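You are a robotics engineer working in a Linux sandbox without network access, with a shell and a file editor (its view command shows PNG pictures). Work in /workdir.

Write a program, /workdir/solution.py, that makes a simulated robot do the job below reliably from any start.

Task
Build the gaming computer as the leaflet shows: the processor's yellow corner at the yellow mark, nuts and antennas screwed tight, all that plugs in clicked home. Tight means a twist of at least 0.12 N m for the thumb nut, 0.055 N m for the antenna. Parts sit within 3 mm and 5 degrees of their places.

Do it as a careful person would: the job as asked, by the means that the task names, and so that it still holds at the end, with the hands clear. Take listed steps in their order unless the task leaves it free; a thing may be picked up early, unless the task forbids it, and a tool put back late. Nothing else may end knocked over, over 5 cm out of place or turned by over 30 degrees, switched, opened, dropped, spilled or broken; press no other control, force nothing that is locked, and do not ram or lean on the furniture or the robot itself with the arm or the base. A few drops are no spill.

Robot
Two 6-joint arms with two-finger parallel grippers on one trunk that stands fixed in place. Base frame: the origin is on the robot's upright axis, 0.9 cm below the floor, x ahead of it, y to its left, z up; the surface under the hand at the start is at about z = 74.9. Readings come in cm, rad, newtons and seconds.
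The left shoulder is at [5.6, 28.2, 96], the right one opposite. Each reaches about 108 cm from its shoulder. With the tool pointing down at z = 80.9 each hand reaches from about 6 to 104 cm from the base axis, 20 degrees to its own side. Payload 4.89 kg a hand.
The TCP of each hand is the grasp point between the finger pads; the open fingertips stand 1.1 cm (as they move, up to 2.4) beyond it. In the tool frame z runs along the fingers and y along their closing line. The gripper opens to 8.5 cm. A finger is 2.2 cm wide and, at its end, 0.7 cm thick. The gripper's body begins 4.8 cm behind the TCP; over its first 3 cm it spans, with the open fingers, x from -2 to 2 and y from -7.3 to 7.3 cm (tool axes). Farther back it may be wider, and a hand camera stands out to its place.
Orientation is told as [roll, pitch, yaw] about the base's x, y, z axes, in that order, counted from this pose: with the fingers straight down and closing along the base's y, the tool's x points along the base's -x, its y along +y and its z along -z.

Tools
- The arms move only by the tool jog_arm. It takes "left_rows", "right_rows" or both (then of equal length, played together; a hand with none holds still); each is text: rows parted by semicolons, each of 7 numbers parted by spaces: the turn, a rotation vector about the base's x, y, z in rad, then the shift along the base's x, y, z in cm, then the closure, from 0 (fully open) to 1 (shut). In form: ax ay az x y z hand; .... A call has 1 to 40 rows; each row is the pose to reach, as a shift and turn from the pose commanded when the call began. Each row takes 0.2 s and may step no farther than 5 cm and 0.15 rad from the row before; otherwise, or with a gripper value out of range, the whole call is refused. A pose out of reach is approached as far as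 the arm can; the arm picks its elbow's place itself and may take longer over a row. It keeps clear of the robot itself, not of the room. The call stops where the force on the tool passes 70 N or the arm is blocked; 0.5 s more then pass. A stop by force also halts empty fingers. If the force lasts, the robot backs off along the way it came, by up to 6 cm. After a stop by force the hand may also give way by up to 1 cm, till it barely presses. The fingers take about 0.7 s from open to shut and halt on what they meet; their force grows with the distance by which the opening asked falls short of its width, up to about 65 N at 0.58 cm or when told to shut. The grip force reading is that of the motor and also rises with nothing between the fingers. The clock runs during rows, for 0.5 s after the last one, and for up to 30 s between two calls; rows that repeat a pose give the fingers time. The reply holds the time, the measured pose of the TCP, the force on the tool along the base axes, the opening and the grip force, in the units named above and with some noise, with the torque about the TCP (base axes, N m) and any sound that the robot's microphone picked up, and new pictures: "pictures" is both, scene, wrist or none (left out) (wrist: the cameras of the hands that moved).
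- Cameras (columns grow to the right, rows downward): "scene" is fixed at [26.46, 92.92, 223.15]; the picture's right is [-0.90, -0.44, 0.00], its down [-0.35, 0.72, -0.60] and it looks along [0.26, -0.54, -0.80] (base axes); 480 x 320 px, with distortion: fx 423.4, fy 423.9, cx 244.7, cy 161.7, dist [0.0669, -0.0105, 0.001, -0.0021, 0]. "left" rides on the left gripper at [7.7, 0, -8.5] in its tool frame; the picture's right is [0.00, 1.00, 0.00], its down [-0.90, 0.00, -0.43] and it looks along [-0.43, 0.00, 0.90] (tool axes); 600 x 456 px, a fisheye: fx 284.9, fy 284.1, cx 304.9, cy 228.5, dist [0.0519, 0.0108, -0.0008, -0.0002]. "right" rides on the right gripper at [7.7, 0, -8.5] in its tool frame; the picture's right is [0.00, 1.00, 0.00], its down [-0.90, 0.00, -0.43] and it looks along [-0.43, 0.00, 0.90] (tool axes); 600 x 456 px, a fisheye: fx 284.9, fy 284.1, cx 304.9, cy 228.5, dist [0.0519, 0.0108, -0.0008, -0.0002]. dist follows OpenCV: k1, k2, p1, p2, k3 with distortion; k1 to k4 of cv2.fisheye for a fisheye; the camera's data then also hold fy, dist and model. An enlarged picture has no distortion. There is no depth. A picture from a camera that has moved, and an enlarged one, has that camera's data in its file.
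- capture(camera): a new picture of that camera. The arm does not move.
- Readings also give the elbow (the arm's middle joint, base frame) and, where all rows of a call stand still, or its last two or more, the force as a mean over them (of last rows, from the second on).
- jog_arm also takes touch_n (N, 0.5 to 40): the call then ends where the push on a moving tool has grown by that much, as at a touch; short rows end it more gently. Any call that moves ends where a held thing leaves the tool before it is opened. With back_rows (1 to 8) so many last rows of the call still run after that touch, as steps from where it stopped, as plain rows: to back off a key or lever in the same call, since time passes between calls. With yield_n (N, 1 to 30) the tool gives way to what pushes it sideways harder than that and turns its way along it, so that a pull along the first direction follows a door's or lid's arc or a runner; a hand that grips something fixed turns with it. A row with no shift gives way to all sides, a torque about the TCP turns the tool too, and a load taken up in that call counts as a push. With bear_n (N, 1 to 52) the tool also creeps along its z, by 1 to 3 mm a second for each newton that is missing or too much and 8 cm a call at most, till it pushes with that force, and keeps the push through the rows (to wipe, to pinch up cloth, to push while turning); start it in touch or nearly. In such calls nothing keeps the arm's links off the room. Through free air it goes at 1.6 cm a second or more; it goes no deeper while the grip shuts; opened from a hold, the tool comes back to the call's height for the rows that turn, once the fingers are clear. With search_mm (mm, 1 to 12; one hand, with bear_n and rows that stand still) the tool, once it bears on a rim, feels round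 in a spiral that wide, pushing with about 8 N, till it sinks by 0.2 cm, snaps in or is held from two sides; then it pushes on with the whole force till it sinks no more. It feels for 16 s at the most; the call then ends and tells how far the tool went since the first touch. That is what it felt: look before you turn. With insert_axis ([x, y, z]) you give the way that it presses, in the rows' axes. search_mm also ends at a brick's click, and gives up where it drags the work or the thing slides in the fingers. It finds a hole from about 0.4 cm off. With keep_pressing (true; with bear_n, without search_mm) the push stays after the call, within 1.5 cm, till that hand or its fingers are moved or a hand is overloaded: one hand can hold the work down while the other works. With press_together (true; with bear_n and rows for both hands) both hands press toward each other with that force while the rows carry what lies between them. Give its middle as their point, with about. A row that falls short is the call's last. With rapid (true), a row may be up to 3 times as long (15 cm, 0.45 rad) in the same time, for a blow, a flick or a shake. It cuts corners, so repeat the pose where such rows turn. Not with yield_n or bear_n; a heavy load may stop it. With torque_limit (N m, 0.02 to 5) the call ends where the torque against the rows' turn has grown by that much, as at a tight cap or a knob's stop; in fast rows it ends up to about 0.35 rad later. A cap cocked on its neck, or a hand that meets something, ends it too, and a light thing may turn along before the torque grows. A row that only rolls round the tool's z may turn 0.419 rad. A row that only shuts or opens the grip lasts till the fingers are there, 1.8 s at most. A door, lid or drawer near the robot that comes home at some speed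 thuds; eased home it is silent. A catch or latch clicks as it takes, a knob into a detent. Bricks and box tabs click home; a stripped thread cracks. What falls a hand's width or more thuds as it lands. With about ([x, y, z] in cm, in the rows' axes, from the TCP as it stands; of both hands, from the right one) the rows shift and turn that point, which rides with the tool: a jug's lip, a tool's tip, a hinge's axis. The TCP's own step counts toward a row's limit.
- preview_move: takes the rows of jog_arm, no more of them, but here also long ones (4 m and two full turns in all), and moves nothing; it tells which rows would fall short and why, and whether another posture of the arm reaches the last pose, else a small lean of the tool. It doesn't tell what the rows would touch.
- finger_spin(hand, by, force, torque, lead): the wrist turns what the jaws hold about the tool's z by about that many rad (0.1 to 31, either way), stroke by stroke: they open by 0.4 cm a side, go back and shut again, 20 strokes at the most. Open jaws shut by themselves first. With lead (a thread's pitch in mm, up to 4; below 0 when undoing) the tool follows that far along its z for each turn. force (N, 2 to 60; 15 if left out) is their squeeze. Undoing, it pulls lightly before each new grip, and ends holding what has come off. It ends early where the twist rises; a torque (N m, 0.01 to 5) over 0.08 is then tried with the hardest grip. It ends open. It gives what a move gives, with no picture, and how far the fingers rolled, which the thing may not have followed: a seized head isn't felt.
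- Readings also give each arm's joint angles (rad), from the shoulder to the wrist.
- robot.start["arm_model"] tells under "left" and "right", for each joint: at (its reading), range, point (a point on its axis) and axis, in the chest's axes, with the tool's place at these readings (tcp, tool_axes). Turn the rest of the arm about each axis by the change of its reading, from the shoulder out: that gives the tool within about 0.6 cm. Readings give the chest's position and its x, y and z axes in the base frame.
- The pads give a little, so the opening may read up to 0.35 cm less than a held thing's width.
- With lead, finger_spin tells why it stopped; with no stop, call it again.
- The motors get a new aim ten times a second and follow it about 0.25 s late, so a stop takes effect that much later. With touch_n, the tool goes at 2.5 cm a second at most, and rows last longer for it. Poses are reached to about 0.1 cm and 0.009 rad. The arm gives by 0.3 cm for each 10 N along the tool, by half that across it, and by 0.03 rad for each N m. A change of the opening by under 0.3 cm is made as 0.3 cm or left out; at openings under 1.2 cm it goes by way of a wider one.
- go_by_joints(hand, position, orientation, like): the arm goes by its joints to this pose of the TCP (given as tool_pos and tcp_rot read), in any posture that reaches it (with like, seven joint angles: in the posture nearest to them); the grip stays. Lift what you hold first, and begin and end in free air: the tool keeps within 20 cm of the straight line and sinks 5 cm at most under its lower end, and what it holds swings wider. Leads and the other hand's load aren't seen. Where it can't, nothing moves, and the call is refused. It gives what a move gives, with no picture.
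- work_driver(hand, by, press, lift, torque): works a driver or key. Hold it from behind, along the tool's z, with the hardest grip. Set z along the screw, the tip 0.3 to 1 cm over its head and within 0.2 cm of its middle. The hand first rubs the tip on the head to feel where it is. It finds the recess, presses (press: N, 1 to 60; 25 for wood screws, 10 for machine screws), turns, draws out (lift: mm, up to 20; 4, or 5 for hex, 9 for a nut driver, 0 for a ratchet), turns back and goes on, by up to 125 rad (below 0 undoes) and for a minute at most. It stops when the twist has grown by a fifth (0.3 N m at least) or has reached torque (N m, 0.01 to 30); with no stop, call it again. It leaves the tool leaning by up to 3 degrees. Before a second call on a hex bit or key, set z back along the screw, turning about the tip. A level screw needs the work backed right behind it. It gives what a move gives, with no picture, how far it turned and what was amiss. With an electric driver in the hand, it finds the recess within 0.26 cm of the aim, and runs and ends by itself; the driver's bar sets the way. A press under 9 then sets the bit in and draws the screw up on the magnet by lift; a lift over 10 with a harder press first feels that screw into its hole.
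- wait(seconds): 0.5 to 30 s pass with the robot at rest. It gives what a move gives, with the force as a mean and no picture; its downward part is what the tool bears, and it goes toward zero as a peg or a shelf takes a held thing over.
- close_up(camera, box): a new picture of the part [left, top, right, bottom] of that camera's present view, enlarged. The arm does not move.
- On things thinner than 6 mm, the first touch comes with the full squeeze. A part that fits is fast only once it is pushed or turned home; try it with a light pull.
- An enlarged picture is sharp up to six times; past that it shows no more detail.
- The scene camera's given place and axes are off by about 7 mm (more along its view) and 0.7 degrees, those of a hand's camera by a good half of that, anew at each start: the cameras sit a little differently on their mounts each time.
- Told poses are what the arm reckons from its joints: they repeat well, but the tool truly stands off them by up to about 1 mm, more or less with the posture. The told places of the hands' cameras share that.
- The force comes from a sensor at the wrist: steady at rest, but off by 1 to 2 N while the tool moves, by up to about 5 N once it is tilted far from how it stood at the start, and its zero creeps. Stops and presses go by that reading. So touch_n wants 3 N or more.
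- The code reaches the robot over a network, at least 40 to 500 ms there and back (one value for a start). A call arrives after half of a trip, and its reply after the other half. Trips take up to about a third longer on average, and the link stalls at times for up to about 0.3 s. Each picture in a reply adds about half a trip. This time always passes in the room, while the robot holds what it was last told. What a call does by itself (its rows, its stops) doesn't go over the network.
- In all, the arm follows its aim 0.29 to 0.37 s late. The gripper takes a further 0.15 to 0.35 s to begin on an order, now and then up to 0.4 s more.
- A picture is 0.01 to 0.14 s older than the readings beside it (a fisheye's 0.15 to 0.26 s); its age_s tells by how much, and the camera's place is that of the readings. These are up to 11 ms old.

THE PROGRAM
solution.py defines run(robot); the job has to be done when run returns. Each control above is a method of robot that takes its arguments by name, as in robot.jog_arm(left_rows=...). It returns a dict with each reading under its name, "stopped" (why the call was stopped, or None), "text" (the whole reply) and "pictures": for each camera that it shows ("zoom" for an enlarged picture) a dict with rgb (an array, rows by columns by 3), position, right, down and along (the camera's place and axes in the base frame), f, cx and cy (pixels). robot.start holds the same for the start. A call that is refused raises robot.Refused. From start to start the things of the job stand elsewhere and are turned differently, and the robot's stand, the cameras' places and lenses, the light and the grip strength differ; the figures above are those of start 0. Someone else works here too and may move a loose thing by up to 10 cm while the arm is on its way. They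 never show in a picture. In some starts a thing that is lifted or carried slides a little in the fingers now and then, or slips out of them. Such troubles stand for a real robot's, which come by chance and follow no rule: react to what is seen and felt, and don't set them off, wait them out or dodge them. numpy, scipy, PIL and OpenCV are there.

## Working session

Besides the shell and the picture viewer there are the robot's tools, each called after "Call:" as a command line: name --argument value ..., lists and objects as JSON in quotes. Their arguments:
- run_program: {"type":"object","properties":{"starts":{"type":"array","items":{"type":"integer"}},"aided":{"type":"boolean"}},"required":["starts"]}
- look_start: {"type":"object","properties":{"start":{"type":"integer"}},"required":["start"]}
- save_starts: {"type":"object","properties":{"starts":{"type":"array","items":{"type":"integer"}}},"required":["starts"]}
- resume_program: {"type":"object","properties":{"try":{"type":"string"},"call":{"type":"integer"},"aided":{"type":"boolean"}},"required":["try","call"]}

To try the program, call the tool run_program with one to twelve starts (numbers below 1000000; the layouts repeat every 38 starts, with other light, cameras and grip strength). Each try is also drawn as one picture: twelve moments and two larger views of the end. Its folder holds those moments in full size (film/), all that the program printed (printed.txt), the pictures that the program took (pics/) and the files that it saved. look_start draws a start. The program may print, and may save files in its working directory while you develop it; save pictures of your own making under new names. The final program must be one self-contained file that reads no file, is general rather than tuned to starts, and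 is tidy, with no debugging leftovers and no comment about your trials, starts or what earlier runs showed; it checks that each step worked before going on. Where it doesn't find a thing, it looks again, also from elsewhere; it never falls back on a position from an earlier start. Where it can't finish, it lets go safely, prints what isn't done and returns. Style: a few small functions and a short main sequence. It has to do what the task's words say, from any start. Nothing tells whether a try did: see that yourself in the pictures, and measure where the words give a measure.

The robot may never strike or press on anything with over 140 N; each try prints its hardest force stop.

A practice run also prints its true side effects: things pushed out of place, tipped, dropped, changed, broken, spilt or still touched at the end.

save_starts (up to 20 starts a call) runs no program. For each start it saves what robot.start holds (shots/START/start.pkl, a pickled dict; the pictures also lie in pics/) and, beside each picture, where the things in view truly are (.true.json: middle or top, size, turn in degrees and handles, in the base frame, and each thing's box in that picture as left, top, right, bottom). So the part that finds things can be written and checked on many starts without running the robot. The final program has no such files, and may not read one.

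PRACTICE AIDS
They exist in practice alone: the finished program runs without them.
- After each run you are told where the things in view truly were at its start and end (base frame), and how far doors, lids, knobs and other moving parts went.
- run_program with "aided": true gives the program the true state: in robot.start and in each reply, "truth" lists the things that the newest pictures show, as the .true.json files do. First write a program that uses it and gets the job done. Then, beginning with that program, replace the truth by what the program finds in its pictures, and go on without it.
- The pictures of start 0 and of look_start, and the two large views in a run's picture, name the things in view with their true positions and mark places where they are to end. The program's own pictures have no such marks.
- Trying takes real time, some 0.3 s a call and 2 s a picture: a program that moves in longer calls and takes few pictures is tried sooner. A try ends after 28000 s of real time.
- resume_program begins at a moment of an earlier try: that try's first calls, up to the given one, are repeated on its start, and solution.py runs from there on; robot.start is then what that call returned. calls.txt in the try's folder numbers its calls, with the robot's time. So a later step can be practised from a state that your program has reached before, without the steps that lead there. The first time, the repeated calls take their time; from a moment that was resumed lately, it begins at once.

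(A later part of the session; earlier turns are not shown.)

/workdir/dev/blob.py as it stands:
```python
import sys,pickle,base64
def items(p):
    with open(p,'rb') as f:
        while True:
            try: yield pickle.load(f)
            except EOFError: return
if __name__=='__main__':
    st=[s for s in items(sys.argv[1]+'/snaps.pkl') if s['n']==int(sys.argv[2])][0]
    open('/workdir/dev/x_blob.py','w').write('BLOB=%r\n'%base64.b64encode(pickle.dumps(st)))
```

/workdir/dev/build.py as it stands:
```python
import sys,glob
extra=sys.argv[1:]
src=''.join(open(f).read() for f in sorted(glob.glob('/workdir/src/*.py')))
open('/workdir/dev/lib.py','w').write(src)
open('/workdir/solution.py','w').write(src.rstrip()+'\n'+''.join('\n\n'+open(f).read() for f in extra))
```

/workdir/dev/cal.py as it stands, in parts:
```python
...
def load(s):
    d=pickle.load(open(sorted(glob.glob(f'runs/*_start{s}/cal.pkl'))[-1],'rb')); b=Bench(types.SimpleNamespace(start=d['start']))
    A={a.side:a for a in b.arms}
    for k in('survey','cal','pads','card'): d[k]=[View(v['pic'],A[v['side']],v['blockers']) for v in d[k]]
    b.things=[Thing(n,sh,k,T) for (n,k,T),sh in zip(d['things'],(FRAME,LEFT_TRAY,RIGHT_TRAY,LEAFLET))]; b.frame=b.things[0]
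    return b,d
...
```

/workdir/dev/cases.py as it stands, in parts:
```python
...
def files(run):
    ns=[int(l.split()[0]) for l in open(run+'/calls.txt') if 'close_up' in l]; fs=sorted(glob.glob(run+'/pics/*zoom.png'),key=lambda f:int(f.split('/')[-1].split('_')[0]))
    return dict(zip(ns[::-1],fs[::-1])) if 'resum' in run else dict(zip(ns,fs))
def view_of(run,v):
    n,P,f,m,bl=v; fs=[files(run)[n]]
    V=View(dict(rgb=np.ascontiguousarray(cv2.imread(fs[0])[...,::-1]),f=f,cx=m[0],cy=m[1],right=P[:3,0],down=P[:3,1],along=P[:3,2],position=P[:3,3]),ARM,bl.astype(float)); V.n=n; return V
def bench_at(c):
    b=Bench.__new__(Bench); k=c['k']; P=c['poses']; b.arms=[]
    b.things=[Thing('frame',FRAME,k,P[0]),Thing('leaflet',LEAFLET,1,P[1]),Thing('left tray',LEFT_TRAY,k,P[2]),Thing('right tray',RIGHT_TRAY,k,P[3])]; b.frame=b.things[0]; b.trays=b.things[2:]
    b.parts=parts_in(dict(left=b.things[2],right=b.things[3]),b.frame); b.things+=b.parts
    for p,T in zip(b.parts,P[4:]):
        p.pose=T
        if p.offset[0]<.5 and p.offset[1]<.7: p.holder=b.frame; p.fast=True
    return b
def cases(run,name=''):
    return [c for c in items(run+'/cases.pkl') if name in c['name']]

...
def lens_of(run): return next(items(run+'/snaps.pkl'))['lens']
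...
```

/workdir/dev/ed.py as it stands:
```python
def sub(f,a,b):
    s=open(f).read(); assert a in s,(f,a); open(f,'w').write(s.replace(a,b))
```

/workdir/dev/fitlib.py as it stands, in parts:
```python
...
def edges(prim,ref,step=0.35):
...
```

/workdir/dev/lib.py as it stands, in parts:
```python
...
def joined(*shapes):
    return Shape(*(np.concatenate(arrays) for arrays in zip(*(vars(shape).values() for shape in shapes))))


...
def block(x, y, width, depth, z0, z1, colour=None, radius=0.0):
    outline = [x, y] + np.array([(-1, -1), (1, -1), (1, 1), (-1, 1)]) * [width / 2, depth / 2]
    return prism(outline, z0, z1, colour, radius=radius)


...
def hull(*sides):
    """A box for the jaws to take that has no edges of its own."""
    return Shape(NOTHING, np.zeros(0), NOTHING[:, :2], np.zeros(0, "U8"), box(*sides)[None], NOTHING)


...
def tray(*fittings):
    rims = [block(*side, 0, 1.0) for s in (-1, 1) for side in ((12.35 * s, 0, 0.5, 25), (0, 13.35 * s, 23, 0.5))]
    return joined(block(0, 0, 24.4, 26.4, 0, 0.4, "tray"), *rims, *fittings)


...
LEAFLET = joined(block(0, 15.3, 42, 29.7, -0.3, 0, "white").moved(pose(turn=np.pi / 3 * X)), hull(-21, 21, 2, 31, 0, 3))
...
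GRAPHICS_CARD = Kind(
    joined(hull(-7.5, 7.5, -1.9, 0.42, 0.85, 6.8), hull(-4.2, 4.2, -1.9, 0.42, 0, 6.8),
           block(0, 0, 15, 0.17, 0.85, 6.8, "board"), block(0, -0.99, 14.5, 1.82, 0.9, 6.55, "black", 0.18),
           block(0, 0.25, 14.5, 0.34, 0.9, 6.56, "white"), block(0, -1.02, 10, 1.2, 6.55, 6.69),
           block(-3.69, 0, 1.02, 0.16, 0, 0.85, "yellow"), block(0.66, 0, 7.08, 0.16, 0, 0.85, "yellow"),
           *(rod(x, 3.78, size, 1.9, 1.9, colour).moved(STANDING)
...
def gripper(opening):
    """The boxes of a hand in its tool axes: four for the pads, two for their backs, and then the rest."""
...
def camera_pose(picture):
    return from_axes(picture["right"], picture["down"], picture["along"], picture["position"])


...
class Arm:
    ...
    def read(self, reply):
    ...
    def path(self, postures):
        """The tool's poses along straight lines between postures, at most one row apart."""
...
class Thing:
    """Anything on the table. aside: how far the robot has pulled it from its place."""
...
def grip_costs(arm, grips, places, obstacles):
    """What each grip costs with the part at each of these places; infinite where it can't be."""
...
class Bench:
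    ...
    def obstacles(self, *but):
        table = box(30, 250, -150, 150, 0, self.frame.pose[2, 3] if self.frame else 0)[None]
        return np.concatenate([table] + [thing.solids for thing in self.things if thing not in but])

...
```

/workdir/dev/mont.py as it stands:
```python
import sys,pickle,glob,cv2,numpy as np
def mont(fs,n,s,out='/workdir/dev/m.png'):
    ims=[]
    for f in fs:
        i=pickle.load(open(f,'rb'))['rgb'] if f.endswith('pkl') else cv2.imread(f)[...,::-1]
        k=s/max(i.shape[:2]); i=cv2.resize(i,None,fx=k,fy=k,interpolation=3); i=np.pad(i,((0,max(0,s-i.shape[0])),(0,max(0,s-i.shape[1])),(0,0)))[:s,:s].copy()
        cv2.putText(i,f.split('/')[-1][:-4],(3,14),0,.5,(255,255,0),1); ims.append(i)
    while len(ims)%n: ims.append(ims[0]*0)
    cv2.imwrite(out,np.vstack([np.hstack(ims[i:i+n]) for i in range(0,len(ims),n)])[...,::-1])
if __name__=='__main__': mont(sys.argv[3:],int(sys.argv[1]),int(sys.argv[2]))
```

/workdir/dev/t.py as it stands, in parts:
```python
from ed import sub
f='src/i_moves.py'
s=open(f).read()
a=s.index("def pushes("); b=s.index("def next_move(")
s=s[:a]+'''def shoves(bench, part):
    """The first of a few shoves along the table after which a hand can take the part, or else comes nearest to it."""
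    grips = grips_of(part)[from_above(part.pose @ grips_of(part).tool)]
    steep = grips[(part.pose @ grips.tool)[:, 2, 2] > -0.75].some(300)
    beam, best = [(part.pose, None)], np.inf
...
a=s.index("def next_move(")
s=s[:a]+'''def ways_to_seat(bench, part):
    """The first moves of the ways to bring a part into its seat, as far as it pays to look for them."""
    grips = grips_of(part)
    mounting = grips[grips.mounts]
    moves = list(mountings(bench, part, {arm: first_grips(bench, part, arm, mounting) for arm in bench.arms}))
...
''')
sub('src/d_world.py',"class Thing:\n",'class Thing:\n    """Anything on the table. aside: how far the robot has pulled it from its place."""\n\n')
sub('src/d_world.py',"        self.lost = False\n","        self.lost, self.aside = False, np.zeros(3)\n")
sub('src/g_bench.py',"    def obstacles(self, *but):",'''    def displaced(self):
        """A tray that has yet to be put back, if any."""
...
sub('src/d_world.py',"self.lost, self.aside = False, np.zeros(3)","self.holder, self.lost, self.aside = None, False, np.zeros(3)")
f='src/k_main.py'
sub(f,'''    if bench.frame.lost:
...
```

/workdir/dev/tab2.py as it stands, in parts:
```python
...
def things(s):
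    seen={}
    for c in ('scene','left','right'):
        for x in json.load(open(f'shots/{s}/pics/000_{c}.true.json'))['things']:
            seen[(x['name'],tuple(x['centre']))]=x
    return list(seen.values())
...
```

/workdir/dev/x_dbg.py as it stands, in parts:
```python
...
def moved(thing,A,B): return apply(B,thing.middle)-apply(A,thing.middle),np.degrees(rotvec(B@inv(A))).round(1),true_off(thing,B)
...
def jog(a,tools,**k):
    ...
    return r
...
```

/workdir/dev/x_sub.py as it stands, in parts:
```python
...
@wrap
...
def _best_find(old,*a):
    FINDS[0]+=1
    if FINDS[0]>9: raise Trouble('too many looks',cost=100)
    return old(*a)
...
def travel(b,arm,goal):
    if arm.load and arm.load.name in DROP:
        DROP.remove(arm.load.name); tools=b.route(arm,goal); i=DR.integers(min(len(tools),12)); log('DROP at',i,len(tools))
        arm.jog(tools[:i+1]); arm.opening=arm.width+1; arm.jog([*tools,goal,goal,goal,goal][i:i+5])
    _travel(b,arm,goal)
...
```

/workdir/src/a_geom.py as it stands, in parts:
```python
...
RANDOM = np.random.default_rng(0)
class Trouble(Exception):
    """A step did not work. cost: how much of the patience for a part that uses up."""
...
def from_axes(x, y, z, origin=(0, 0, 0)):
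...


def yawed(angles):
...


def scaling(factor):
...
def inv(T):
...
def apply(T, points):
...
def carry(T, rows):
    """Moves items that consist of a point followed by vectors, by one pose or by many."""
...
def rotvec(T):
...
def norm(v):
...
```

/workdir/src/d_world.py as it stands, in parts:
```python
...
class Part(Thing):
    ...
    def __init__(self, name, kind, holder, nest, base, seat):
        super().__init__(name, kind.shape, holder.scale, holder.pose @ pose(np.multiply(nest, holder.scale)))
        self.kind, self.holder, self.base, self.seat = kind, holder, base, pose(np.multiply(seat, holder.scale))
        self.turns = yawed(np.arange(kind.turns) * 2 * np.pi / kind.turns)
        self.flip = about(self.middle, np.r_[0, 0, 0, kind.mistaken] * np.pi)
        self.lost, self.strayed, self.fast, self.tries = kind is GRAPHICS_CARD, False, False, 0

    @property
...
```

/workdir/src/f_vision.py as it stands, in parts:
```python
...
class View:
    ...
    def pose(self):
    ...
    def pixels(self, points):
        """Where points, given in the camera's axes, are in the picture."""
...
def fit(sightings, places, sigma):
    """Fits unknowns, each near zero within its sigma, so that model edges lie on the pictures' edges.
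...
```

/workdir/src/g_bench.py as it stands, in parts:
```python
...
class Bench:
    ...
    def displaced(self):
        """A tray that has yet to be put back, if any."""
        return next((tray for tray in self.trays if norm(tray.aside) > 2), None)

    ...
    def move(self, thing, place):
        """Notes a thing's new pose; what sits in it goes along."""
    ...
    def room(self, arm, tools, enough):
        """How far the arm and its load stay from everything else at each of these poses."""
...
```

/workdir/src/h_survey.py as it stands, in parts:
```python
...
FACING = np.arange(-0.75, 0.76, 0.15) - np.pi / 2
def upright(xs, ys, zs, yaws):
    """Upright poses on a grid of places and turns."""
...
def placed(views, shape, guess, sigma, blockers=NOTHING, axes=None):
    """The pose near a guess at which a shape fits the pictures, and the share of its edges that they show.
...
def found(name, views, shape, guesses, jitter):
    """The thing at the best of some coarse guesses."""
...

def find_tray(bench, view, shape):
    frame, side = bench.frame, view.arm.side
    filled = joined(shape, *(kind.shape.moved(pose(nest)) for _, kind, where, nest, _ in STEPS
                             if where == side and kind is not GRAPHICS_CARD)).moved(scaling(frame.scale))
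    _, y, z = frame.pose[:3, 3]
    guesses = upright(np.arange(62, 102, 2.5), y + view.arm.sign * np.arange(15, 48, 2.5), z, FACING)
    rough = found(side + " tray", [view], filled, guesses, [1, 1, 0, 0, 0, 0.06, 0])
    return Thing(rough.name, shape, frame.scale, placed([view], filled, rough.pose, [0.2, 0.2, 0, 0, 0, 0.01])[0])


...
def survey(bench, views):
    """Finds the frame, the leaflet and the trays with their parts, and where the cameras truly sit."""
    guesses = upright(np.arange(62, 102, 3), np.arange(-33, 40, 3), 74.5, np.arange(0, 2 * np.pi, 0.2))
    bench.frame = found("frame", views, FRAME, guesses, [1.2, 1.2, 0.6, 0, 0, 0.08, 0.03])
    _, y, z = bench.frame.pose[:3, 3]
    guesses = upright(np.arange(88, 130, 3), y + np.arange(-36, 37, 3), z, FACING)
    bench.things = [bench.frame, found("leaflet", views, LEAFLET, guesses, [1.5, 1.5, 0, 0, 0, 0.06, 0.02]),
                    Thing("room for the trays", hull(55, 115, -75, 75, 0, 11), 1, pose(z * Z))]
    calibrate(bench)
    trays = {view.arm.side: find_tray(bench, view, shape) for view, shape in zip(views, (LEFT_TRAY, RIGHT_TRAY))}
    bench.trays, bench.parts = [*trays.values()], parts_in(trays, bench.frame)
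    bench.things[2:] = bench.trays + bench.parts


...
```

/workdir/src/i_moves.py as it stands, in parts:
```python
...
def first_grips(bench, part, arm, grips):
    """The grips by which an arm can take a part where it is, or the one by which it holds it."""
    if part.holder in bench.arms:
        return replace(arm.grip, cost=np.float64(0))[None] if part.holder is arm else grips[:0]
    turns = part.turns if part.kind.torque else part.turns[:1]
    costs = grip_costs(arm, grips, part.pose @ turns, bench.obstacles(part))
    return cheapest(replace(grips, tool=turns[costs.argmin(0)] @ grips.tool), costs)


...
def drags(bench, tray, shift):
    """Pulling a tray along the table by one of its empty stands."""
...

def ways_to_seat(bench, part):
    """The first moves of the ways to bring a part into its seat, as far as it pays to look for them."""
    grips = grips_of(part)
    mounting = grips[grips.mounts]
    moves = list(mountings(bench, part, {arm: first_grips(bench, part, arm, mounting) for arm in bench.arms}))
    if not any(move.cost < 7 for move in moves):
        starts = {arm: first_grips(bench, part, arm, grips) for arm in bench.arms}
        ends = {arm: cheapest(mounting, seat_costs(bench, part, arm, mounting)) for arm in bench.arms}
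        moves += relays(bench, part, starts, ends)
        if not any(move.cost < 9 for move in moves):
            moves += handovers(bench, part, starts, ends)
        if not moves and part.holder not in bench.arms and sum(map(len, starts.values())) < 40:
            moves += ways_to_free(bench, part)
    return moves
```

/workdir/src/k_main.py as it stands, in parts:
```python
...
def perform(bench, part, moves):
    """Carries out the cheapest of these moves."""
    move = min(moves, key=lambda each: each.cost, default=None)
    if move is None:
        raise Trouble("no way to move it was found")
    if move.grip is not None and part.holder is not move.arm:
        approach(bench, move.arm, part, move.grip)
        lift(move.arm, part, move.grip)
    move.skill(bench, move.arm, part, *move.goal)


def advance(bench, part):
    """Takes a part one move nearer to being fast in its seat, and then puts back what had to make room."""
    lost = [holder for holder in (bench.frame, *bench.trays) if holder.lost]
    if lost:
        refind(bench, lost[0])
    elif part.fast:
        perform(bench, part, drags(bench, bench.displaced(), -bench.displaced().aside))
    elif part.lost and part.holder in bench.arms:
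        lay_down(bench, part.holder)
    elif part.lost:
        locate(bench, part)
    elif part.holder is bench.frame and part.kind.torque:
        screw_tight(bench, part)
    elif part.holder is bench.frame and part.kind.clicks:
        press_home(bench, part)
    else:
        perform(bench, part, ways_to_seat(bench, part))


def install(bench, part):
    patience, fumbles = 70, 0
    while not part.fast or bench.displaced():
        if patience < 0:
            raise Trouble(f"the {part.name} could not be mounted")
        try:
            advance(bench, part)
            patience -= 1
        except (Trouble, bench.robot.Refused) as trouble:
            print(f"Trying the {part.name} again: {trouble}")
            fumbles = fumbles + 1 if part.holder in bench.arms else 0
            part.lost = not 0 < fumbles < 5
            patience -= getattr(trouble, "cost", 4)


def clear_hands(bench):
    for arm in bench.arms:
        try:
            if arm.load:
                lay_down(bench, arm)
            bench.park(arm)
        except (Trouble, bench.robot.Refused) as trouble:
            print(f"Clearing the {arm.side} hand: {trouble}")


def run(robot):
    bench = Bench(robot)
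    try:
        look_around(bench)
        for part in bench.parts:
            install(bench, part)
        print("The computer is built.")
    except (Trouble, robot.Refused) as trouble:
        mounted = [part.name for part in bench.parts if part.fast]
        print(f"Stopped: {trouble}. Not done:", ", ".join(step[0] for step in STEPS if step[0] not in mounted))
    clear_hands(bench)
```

View /workdir/dev/m.png

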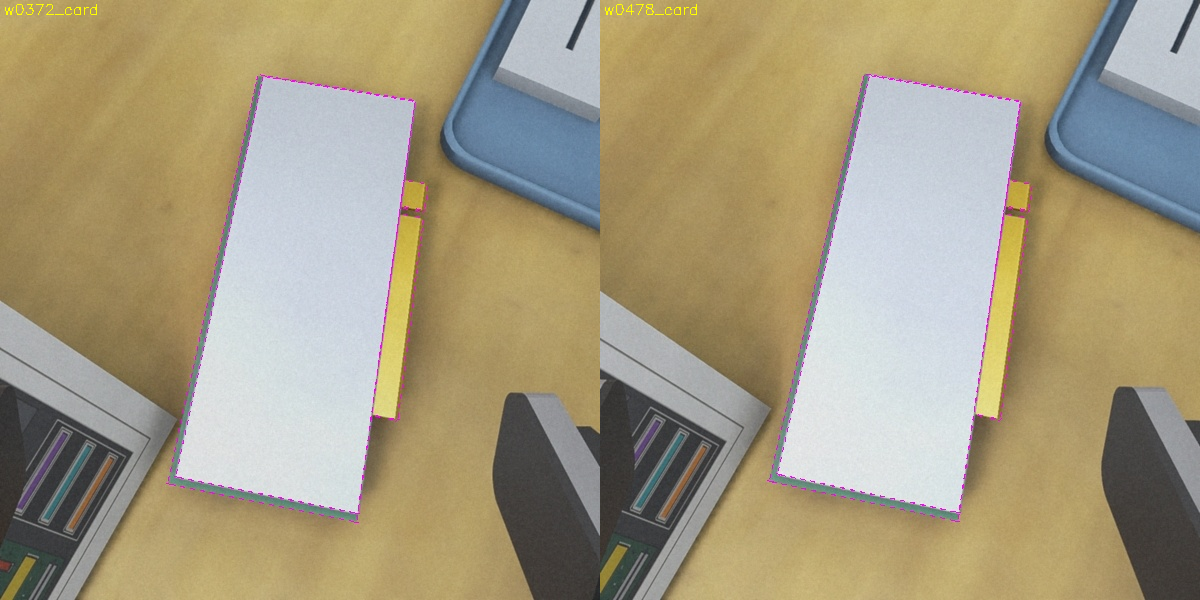

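```bash
cd /workdir; python dev/build.py dev/x_dbg.py; cat > dev/lf.py <<'E'
from cases import *
from mont import mont
def draw(V,T,shape,f,more=()):
    im=np.ascontiguousarray(V.rgb[...,::-1])
    for (T,shape),col in zip([(T,shape),*more],[(255,0,255),(0,0,255),(255,0,0)]):
        for p in V.pixels(apply(inv(V.pose)@T,shape.edges[:,0])): cv2.circle(im,tuple(np.rint(p).astype(int).tolist()),1,col,-1)
    cv2.imwrite(f,im); return f
def first_views(run):
    L=lens_of(run); out=[]
    for n,l in zip(sorted(files(run))[:2],L):
        j=json.load(open(files(run)[n][:-3]+'json')); out.append(view_of(run,(n,camera_pose(j)@l,j['f'],(j['cx'],j['cy']),carry(camera_pose(j)@inv(from_axes(Y,[-.9,0,-.43],[-.43,0,.9],[7.7,0,-8.5])),gripper(8.5)))))
    return out
if __name__=='__main__':
    run='runs/023_start23'; c=[c for c in cases(run,'graph') if c['n']==372][0]; st=next(items(run+'/snaps.pkl')); print(st['lk'],st['k'])
    S=LEAFLET.moved(scaling(st['lk']))
    mont([draw(V,c['poses'][1],S,'/tmp/l%d.png'%i) for i,V in enumerate([view_of(run,c['views'][0])]+first_views(run))],3,600)
E
python dev/lf.py; python - <<'E'
import json,glob,os
for s in sorted(os.listdir('shots'),key=int)[:30:2]+['23']:
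    got={}
    for f in glob.glob(f'shots/{s}/pics/*.true.json'):
        j=json.load(open(f)); T=j if isinstance(j,list) else j.get('things',[])
        for t in T:
            if 'leaf' in t['name'] or 'frame' in t['name']: got[t['name']]={k:v for k,v in t.items() if k not in('box','name')}
    print(s,got)
E
```

```text
1.0051756088853268 0.963526133055642
0 {'computer frame': {'centre': [77.7, 2.2, 77.2], 'size': [32.8, 20.9, 4.6], 'yaw': -90.0, 'tilt': 0, 'foot_top_z': [74.9, 79.5]}}
2 {'computer frame': {'centre': [78.0, -15.2, 75.8], 'size': [30.5, 19.4, 4.3], 'yaw': 63.0, 'tilt': 0, 'foot_top_z': [73.7, 78.0]}}
4 {'computer frame': {'centre': [80.8, 4.0, 75.6], 'size': [31.4, 20.0, 4.4], 'yaw': 5.0, 'tilt': 0, 'foot_top_z': [73.4, 77.8]}}
6 {'computer frame': {'centre': [87.7, 15.9, 75.6], 'size': [31.0, 19.7, 4.4], 'yaw': -155.0, 'tilt': 0, 'foot_top_z': [73.5, 77.8]}}
8 {'computer frame': {'centre': [76.7, -1.7, 76.5], 'size': [31.6, 20.1, 4.4], 'yaw': -152.0, 'tilt': 0, 'foot_top_z': [74.3, 78.7]}}
10 {'computer frame': {'centre': [77.0, 5.5, 77.4], 'size': [33.9, 21.6, 4.8], 'yaw': -74.0, 'tilt': 0, 'foot_top_z': [75.0, 79.8]}}
12 {'computer frame': {'centre': [83.0, 5.9, 77.0], 'size': [34.6, 22.0, 4.9], 'yaw': 23.0, 'tilt': 0, 'foot_top_z': [74.6, 79.4]}}
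14 {'computer frame': {'centre': [78.6, 25.3, 75.6], 'size': [30.6, 19.5, 4.3], 'yaw': 0.0, 'tilt': 0, 'foot_top_z': [73.5, 77.8]}}
16 {'computer frame': {'centre': [82.1, 1.7, 76.8], 'size': [34.1, 21.7, 4.8], 'yaw': -88.0, 'tilt': 0, 'foot_top_z': [74.4, 79.2]}}
18 {'computer frame': {'centre': [84.1, 1.2, 76.1], 'size': [33.9, 21.6, 4.8], 'yaw': -141.0, 'tilt': 0, 'foot_top_z': [73.7, 78.5]}}
20 {'computer frame': {'centre': [77.6, -4.2, 77.0], 'size': [31.2, 19.8, 4.4], 'yaw': 17.0, 'tilt': 0, 'foot_top_z': [74.8, 79.1]}}
22 {'computer frame': {'centre': [76.6, 8.9, 77.0], 'size': [31.7, 20.2, 4.5], 'yaw': -70.0, 'tilt': 0, 'foot_top_z': [74.7, 79.2]}}
24 {'computer frame': {'centre': [81.2, -8.6, 75.5], 'size': [33.3, 21.2, 4.7], 'yaw': 76.0, 'tilt': 0, 'foot_top_z': [73.2, 77.9]}}
38 {'computer frame': {'centre': [77.7, 2.2, 77.2], 'size': [32.8, 20.9, 4.6], 'yaw': -90.0, 'tilt': 0, 'foot_top_z': [74.9, 79.5]}}
23 {'computer frame': {'centre': [78.5, 2.5, 77.2], 'size': [31.8, 20.2, 4.5], 'yaw': 90.0, 'tilt': 0, 'foot_top_z': [74.9, 79.4]}}
```

View /workdir/dev/m.png

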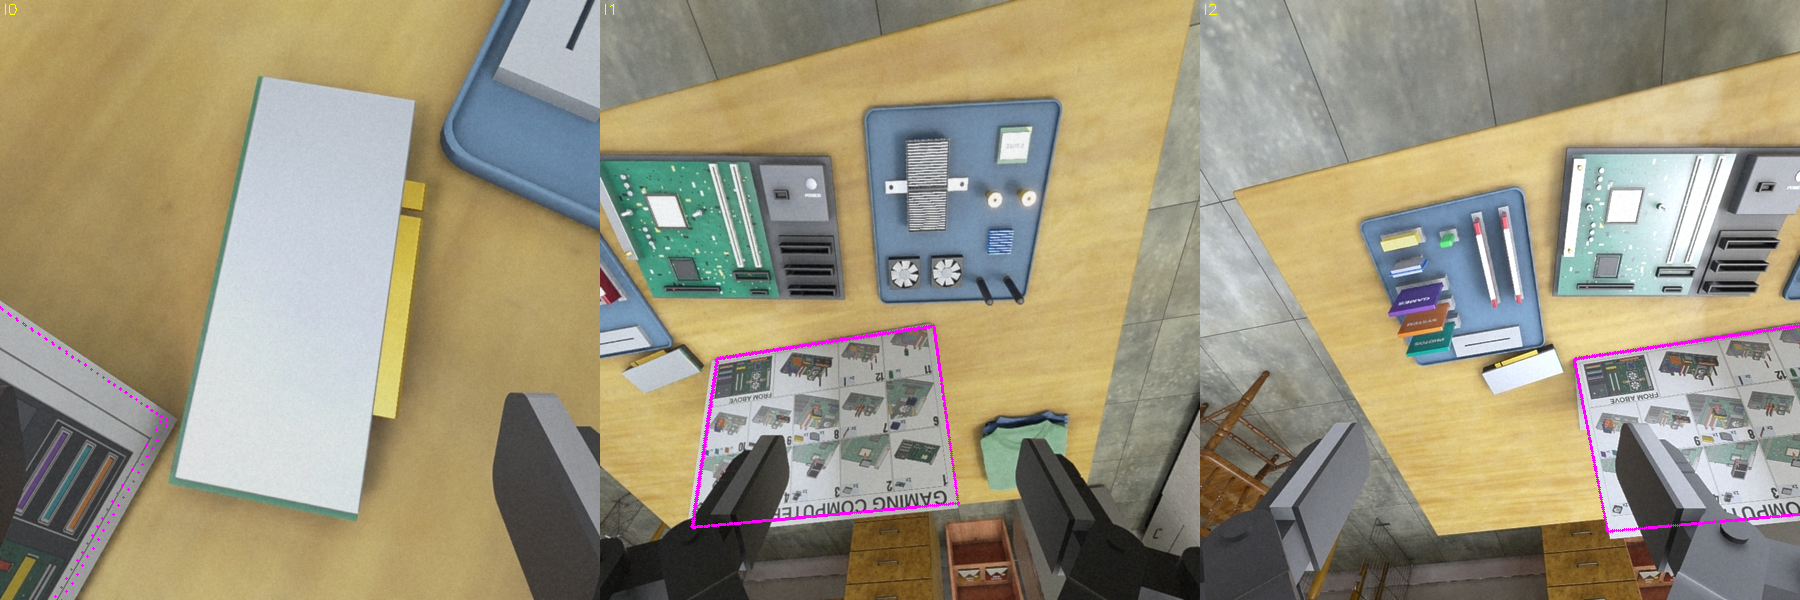

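```bash
cd /workdir; cat > dev/lf2.py <<'E'
from lf import *
fs=[]
for run in sys.argv[1:]:
    st=next(items(run+'/snaps.pkl')); V=first_views(run); P=st['poses'][1]; P[2,3]=st['poses'][0][2,3]
    S=joined(block(0,15.5,43,31,0,0,'white'),block(0,15,1,1,-1,-.9)); cams=inv(np.array([v.pose for v in V]))
    def T(x): return P@pose([x[0],x[1],x[6]],x[2]*Z)@pose(turn=(np.pi/3+x[3])*X)@np.diag([1+x[4]/43,1+x[5]/31,1,1])
    x,sh=fit([(v,S,v.blockers) for v in V],lambda x:cams@T(x),np.array([.7,.7,.02,.04,1,1,.3]))
    print(run[5:],'k %.3f lk %.3f share %.2f w %.1f h %.1f tilt %.1f z %.2f'%(st['k'],st['lk'],sh,43+x[4],31+x[5],60+np.degrees(x[3]),x[6]),x[:3])
    fs+=[draw(V[1],T(x),S,'/tmp/l%d.png'%len(fs))]
mont(fs[:6],3,600)
E
python dev/lf2.py runs/023_start* runs/022_start{2,4,5,11,14,15}
```

```text
023_start0 k 0.993 lk 1.016 share 0.70 w 42.2 h 30.1 tilt 60.7 z 0.44 [-0.073 -0.087  0.01 ]
023_start10 k 1.023 lk 1.003 share 0.57 w 42.1 h 30.3 tilt 60.4 z 0.27 [-0.368  0.37   0.012]
023_start13 k 0.990 lk 1.001 share 0.75 w 42.1 h 30.1 tilt 60.4 z 0.29 [-0.069  0.032 -0.004]
023_start17 k 0.938 lk 1.004 share 0.72 w 42.2 h 30.2 tilt 60.2 z 0.35 [ 0.105 -0.406  0.001]
023_start18 k 1.027 lk 1.001 share 0.64 w 42.2 h 30.2 tilt 60.1 z 0.52 [0.084 0.339 0.006]
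023_start21 k 0.923 lk 1.015 share 0.77 w 42.1 h 30.2 tilt 62.4 z 0.28 [-0.07   0.508  0.007]
023_start23 k 0.964 lk 1.005 share 0.70 w 42.2 h 30.1 tilt 60.3 z 0.45 [ 0.277 -0.522  0.017]
023_start24 k 1.008 lk 1.006 share 0.67 w 42.2 h 30.1 tilt 60.2 z 0.25 [ 0.064  0.791 -0.003]
023_start6 k 0.936 lk 1.015 share 0.74 w 41.9 h 30.5 tilt 60.3 z -0.40 [ 0.257 -1.505 -0.002]
023_start9 k 0.976 lk 0.979 share 0.53 w 42.0 h 30.2 tilt 60.5 z 0.47 [ 0.023 -0.131  0.013]
022_start2 k 0.920 lk 1.011 share 0.81 w 42.1 h 30.1 tilt 59.6 z 0.52 [-0.764 -0.154 -0.   ]
022_start4 k 0.950 lk 0.993 share 0.75 w 42.1 h 30.1 tilt 60.3 z 0.45 [-0.428  0.856 -0.003]
022_start5 k 0.992 lk 1.022 share 0.60 w 42.0 h 30.1 tilt 60.4 z 0.59 [ 0.415 -0.313 -0.005]
022_start11 k 0.957 lk 1.013 share 0.56 w 42.0 h 30.0 tilt 60.3 z 0.72 [-0.226 -0.272  0.002]
022_start14 k 0.926 lk 1.006 share 0.86 w 42.0 h 30.1 tilt 60.2 z 0.55 [ 0.071 -0.023 -0.001]
022_start15 k 0.943 lk 1.006 share 0.70 w 42.1 h 30.0 tilt 60.0 z 0.39 [0.093 0.559 0.001]
```

View /workdir/dev/m.png

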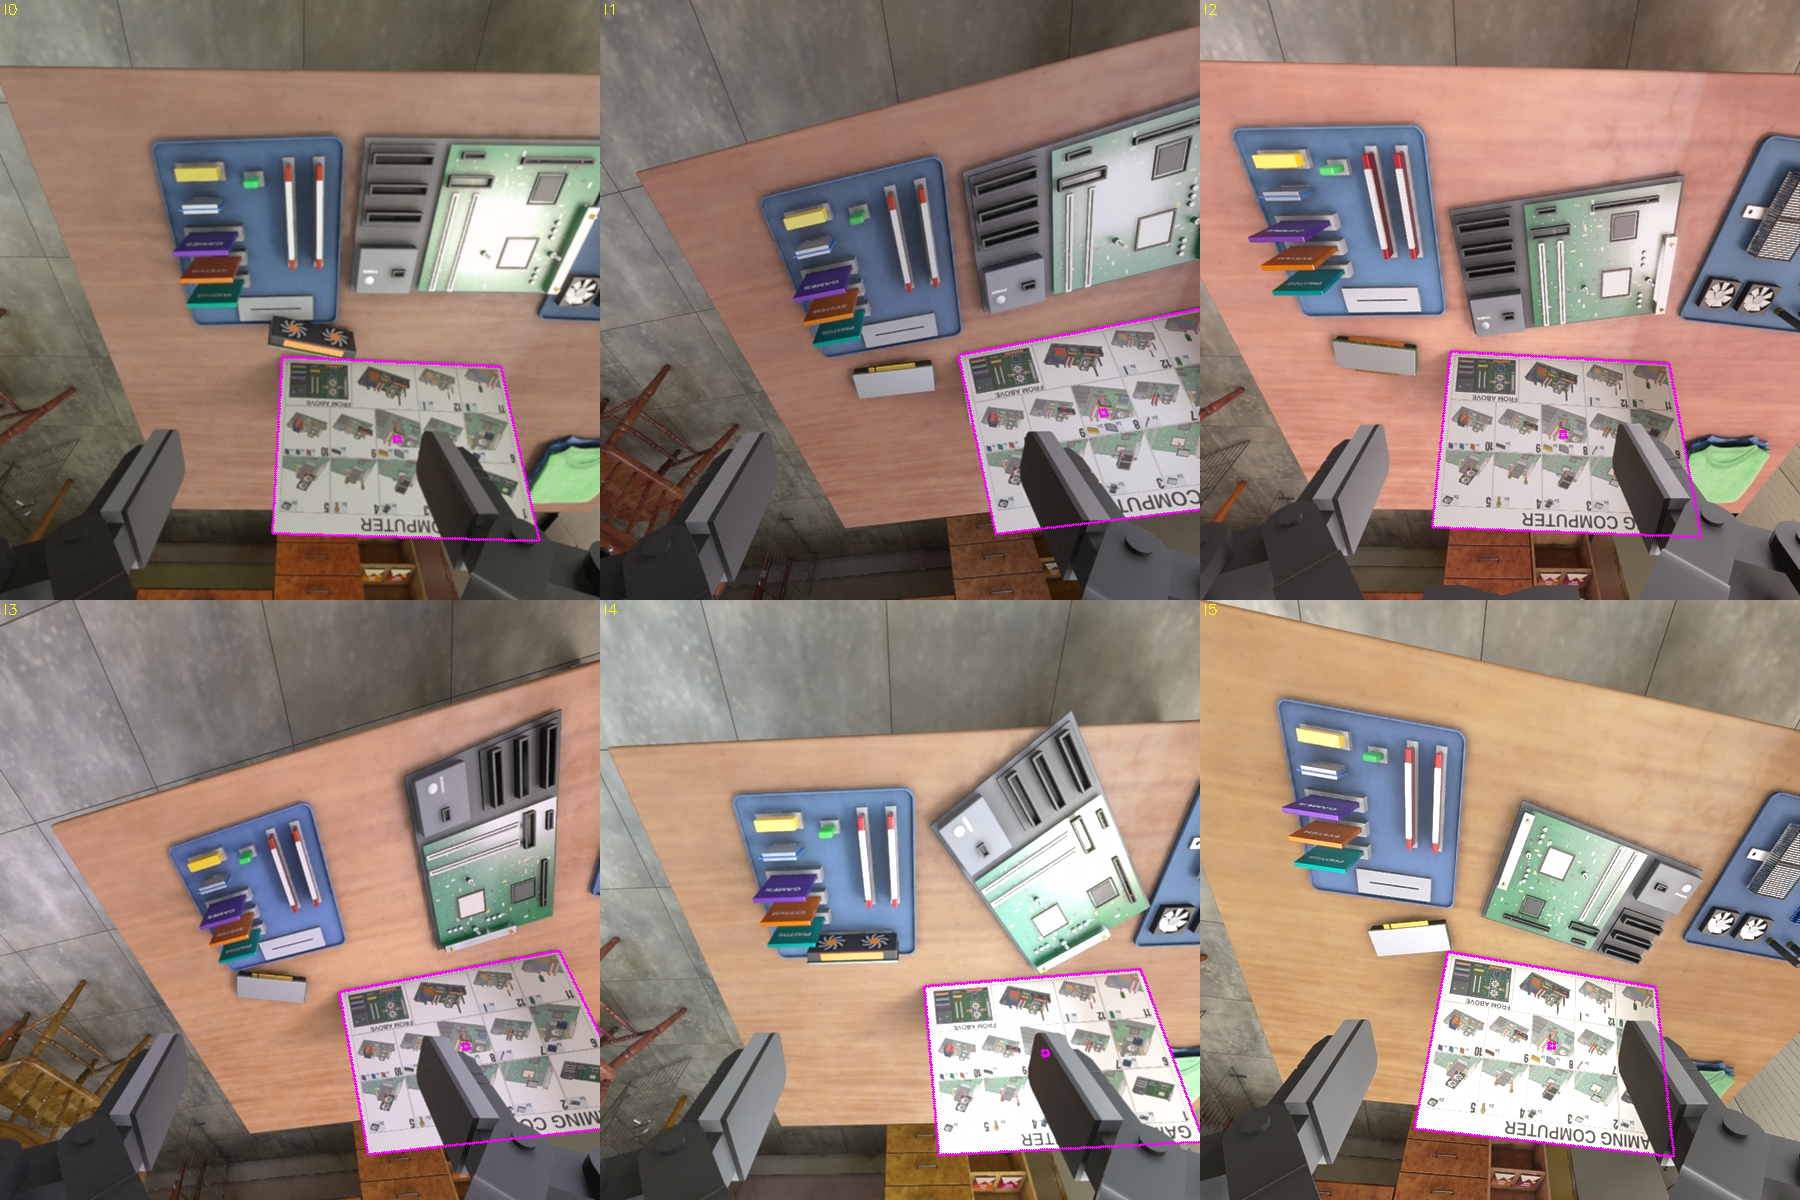

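```bash
cd /workdir; cat > /tmp/e.py <<'E'
import sys; sys.path.insert(0,'dev')
from ed import sub
f='src/h_survey.py'
sub(f,'''def find_tray(''','''def find_leaflet(bench, views):
    _, y, z = bench.frame.pose[:3, 3]
    guesses = upright(np.arange(88, 130, 3), y + np.arange(-36, 37, 3), z, FACING)
    leaflet = found("leaflet", views, LEAFLET, guesses, [1.5, 1.5, 0, 0, 0, 0.06, 0])
    leaflet.pose = placed(views, LEAFLET, leaflet.pose, [0.5, 0.5, 0, 0, 0, 0.015])[0]
    return leaflet


def find_tray(''')
sub(f,'''    _, y, z = bench.frame.pose[:3, 3]
    guesses = upright(np.arange(88, 130, 3), y + np.arange(-36, 37, 3), z, FACING)
    bench.things = [bench.frame, found("leaflet", views, LEAFLET, guesses, [1.5, 1.5, 0, 0, 0, 0.06, 0.02]),
                    Thing("room for the trays", hull(55, 115, -75, 75, 0, 11), 1, pose(z * Z))]
''','''    room = Thing("room for the trays", hull(55, 115, -75, 75, 0, 11), 1, pose(bench.frame.pose[2, 3] * Z))
    bench.things = [bench.frame, find_leaflet(bench, views), room]
''')
sub(f,'''    bench.things[2:] = bench.trays + bench.parts
''','''    bench.things = [bench.frame, find_leaflet(bench, views), *bench.trays, *bench.parts]
''')
sub('src/i_moves.py','''def ways_to_seat(''','''def ways_back(bench, tray):
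    """Pulling a tray back to its place, or as near to it as there is room."""
    for share, angle in itertools.product((1, 0.75, 0.5), (0, 0.3, -0.3)):
        moves = drags(bench, tray, apply(yawed(angle), -share * tray.aside))
        yield from (replace(move, cost=move.cost + 5 * (abs(angle) - share)) for move in moves)


def ways_to_seat(''')
f='src/k_main.py'
s=open(f).read(); a=s.index('def install('); b=s.index('def clear_hands')
s=s[:a]+'''def install(bench, part):
    patience, fumbles = 70, 0
    while patience >= 0 and (not part.fast or bench.displaced()):
        try:
            advance(bench, part)
            patience -= 1
        except (Trouble, bench.robot.Refused) as trouble:
            print(f"Trying the {part.name} again: {trouble}")
            fumbles = fumbles + 1 if part.holder in bench.arms else 0
            part.lost = not part.fast and not 0 < fumbles < 5
            patience -= getattr(trouble, "cost", 4)
    if not part.fast:
        raise Trouble(f"the {part.name} could not be mounted")


'''+s[b:]
s=s.replace('drags(bench, bench.displaced(), -bench.displaced().aside)','ways_back(bench, bench.displaced())')
s=s.replace('''        print("The computer is built.")
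''','''        print("The computer is built" + (", but a tray is not back in its place." if bench.displaced() else "."))
''')
open(f,'w').write(s)
sub('src/g_bench.py','norm(tray.aside) > 2)','norm(tray.aside) > 2.5)')
f='dev/x_sub.py'
sub(f,'FINDS[0]>9:',"FINDS[0]>(9 if a[1].name!='graphics card' else 22):")
sub(f,'arm.jog([*tools,goal,goal,goal,goal][i:i+5])','arm.jog([tools[i]]+[[*tools,goal][i+1]]*3)')
E
python /tmp/e.py; python dev/build.py dev/x_dbg.py; cat > dev/lf3.py <<'E'
from lf import *
fs=[]
for run in sys.argv[1:]:
    st=next(items(run+'/snaps.pkl')); V=first_views(run); b=bench_at(st); L=find_leaflet(b,V)
    print(run,(inv(st['poses'][1])@L.pose)[:3,3],rotvec(inv(st['poses'][1])@L.pose)[2].round(3))
c=[c for c in cases(run,'graph') if c['n']==372][0]; draw(view_of(run,c['views'][0]),L.pose,LEAFLET,'dev/m.png')
E
python dev/lf3.py runs/023_start{0,10,21,6,9,23}
```

```text
runs/023_start0 [-0.055 -0.34   0.846] 0.013
runs/023_start10 [-0.299  1.041  0.27 ] 0.019
runs/023_start21 [0.152 1.325 0.626] 0.014
runs/023_start6 [ 0.238 -1.665  1.244] -0.005
runs/023_start9 [-0.104 -0.662 -0.591] 0.002
runs/023_start23 [ 0.083 -0.362  1.076] -0.007
```

View /workdir/dev/m.png

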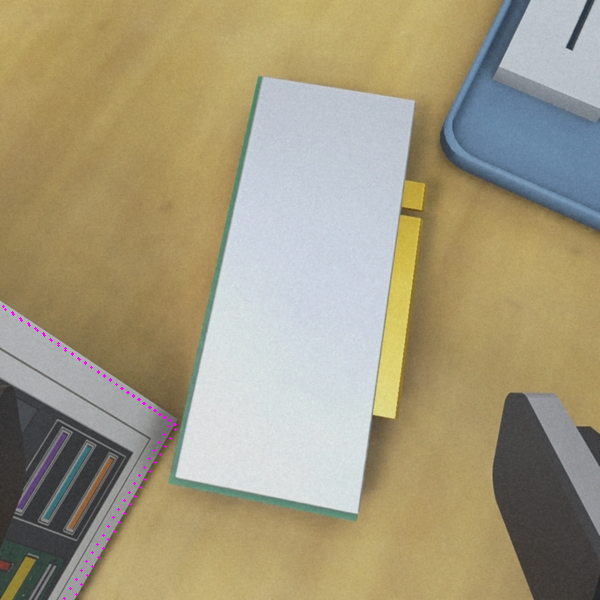

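```bash
cd /workdir; grep -h TROUBLE runs/022_start*/log.txt | cut -d' ' -f3- | sort | uniq -c | sort -rn; cat > /tmp/e.py <<'E'
import sys; sys.path.insert(0,'dev')
from ed import sub
sub('src/d_world.py','''        self.lost, self.strayed, self.fast, self.tries = kind is GRAPHICS_CARD, False, False, 0
''','''        self.lost, self.strayed, self.fast = kind is GRAPHICS_CARD, False, False
        self.tries = self.setbacks = 0

    def whim(self, count=None):
        """Random extra costs, so that a plan that keeps failing gives way to another."""
        return 1.5 * np.clip(self.setbacks - 1, 0, 4) * RANDOM.random(count)
''')
sub('src/i_moves.py','''    costs = grip_costs(arm, grips, part.pose @ turns, bench.obstacles(part))
''','''    costs = grip_costs(arm, grips, part.pose @ turns, bench.obstacles(part)) + part.whim(len(grips))
''')
sub('src/k_main.py','key=lambda each: each.cost,','key=lambda each: each.cost + part.whim(),')
sub('src/k_main.py','''            patience -= getattr''','''            part.setbacks += 1
            patience -= getattr''')
E
python /tmp/e.py; cat > dev/x_cfg.py <<'E'
ALWAYS=['graphics card']
DROPS=[['processor'],['first fan','heat sink','first thumb nut'],['second memory stick','first memory stick','power module','sound card'],['purple drive','orange drive','teal drive','first antenna']]
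CAP=3400
E
python dev/build.py dev/x_dbg.py dev/x_sub.py dev/x_cfg.py; cat dev/sim.py | head -40; ONLY=11 timeout 500 python dev/sim.py 3 2>&1 | tail -5
```

```text
     24 graphics card no way to take it to its seat was found
     12 orange drive no way to take it to its seat was found
      4 processor it slipped out of the fingers
      2 sound card it has slid in the fingers
      2 second memory stick it has slid in the fingers
      1 sound card the sound card is not where it was
      1 second thumb nut it slipped out of the fingers
      1 second memory stick the right arm was stopped on its way: it fell short
      1 second memory stick the right arm has no free way
      1 purple drive the purple drive is not where it was
      1 processor no way to take it to its seat was found
      1 orange drive it slipped out of the fingers
      1 orange drive it does not sit right
      1 heat sink the heat sink is not where it was
      1 graphics card the right arm has no free way
      1 first fan the first fan is not where it was
      1 first fan it has slid in the fingers
# planner dry run on true layouts
from layout import *
import time
C=pickle.load(open('dev/cards.pk','rb'))
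def bench_of(s):
    k,frame,trays,parts,arms=layout(s); b=Bench.__new__(Bench); b.arms,b.frame,b.trays,b.parts=arms,frame,[*trays.values()],parts
    b.things=[frame,*b.trays,*parts]
    if s in C: parts[11].pose=C[s]['card']; b.things.append(Thing('l',LEAFLET,1.01,C[s]['leaflet']))
    return b
def dry(b,p):
    out=''
    for _ in range(12):
        m=min(ways_to_seat(b,p),key=lambda m:m.cost,default=None)
        if m is None: return out+'**FAIL'
        if m.skill is drag: t=m.goal[0]; p.holder=t if p.centre[2]-t.pose[2,3]>1.5 else None; t.aside=t.aside+(m.goal[3]-t.pose)[:3,3]; b.move(t,m.goal[3]); out+='T%s'%t.aside[:2]; p.holder=None
        a=m.arm; out+=a.side[0].upper()
        for x in b.arms: x.grip=None
        if m.skill is mount: return out+'%d%s'%(round(np.degrees(np.arccos(min(1,-m.grip.tool[2,2])))),'r'*bool(not p.kind.torque and m.goal[0][0,0]<.9))
        if m.skill is set_down: p.pose,p.holder=m.goal[0],None; out+='d%.0f'%m.cost
        if m.skill is shove: out+='(%.0f)'%m.cost+'%s%.0f/%.0f'%('ps'[int(m.goal[0]>0)],np.degrees(rotvec(m.goal[2]@inv(p.pose))[2]),norm(m.goal[1][-1,:3,3]-m.goal[1][1,:3,3])); p.pose,p.holder=pose((p.pose-m.goal[2])[2,3]*Z)@m.goal[2],None
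        if m.skill is hand_over: p.holder=b.other(a); p.holder.grip,p.pose=m.goal; out+='h%.0f'%m.cost
    return out+'**LOOP'
if __name__=='__main__':
  only=os.environ.get('ONLY')
  for s in map(int,sys.argv[1:]):
    b=bench_of(s); out=[]
    for i,p in enumerate(b.parts):
        if not only or i==int(only):
            t0=time.time(); o=dry(b,p); p.pose=p.home
            if p.kind.torque:
                try: a,g,sw=widest_sweep(b,p); o+='/%s%d:%d'%(a.side[0],round(np.degrees(np.arccos(min(1,-g.tool[2,2])))),round(np.degrees(sw)))
                except Trouble: o+='**NOTURN'
            if time.time()-t0>8: o+='(%.0fs)'%(time.time()-t0)
            out.append(p.name.split()[-1][:2]+':'+o)
        p.pose,p.holder=p.home,b.frame
    print(s,*out,flush=True)
3 ca:Rh8L0
```

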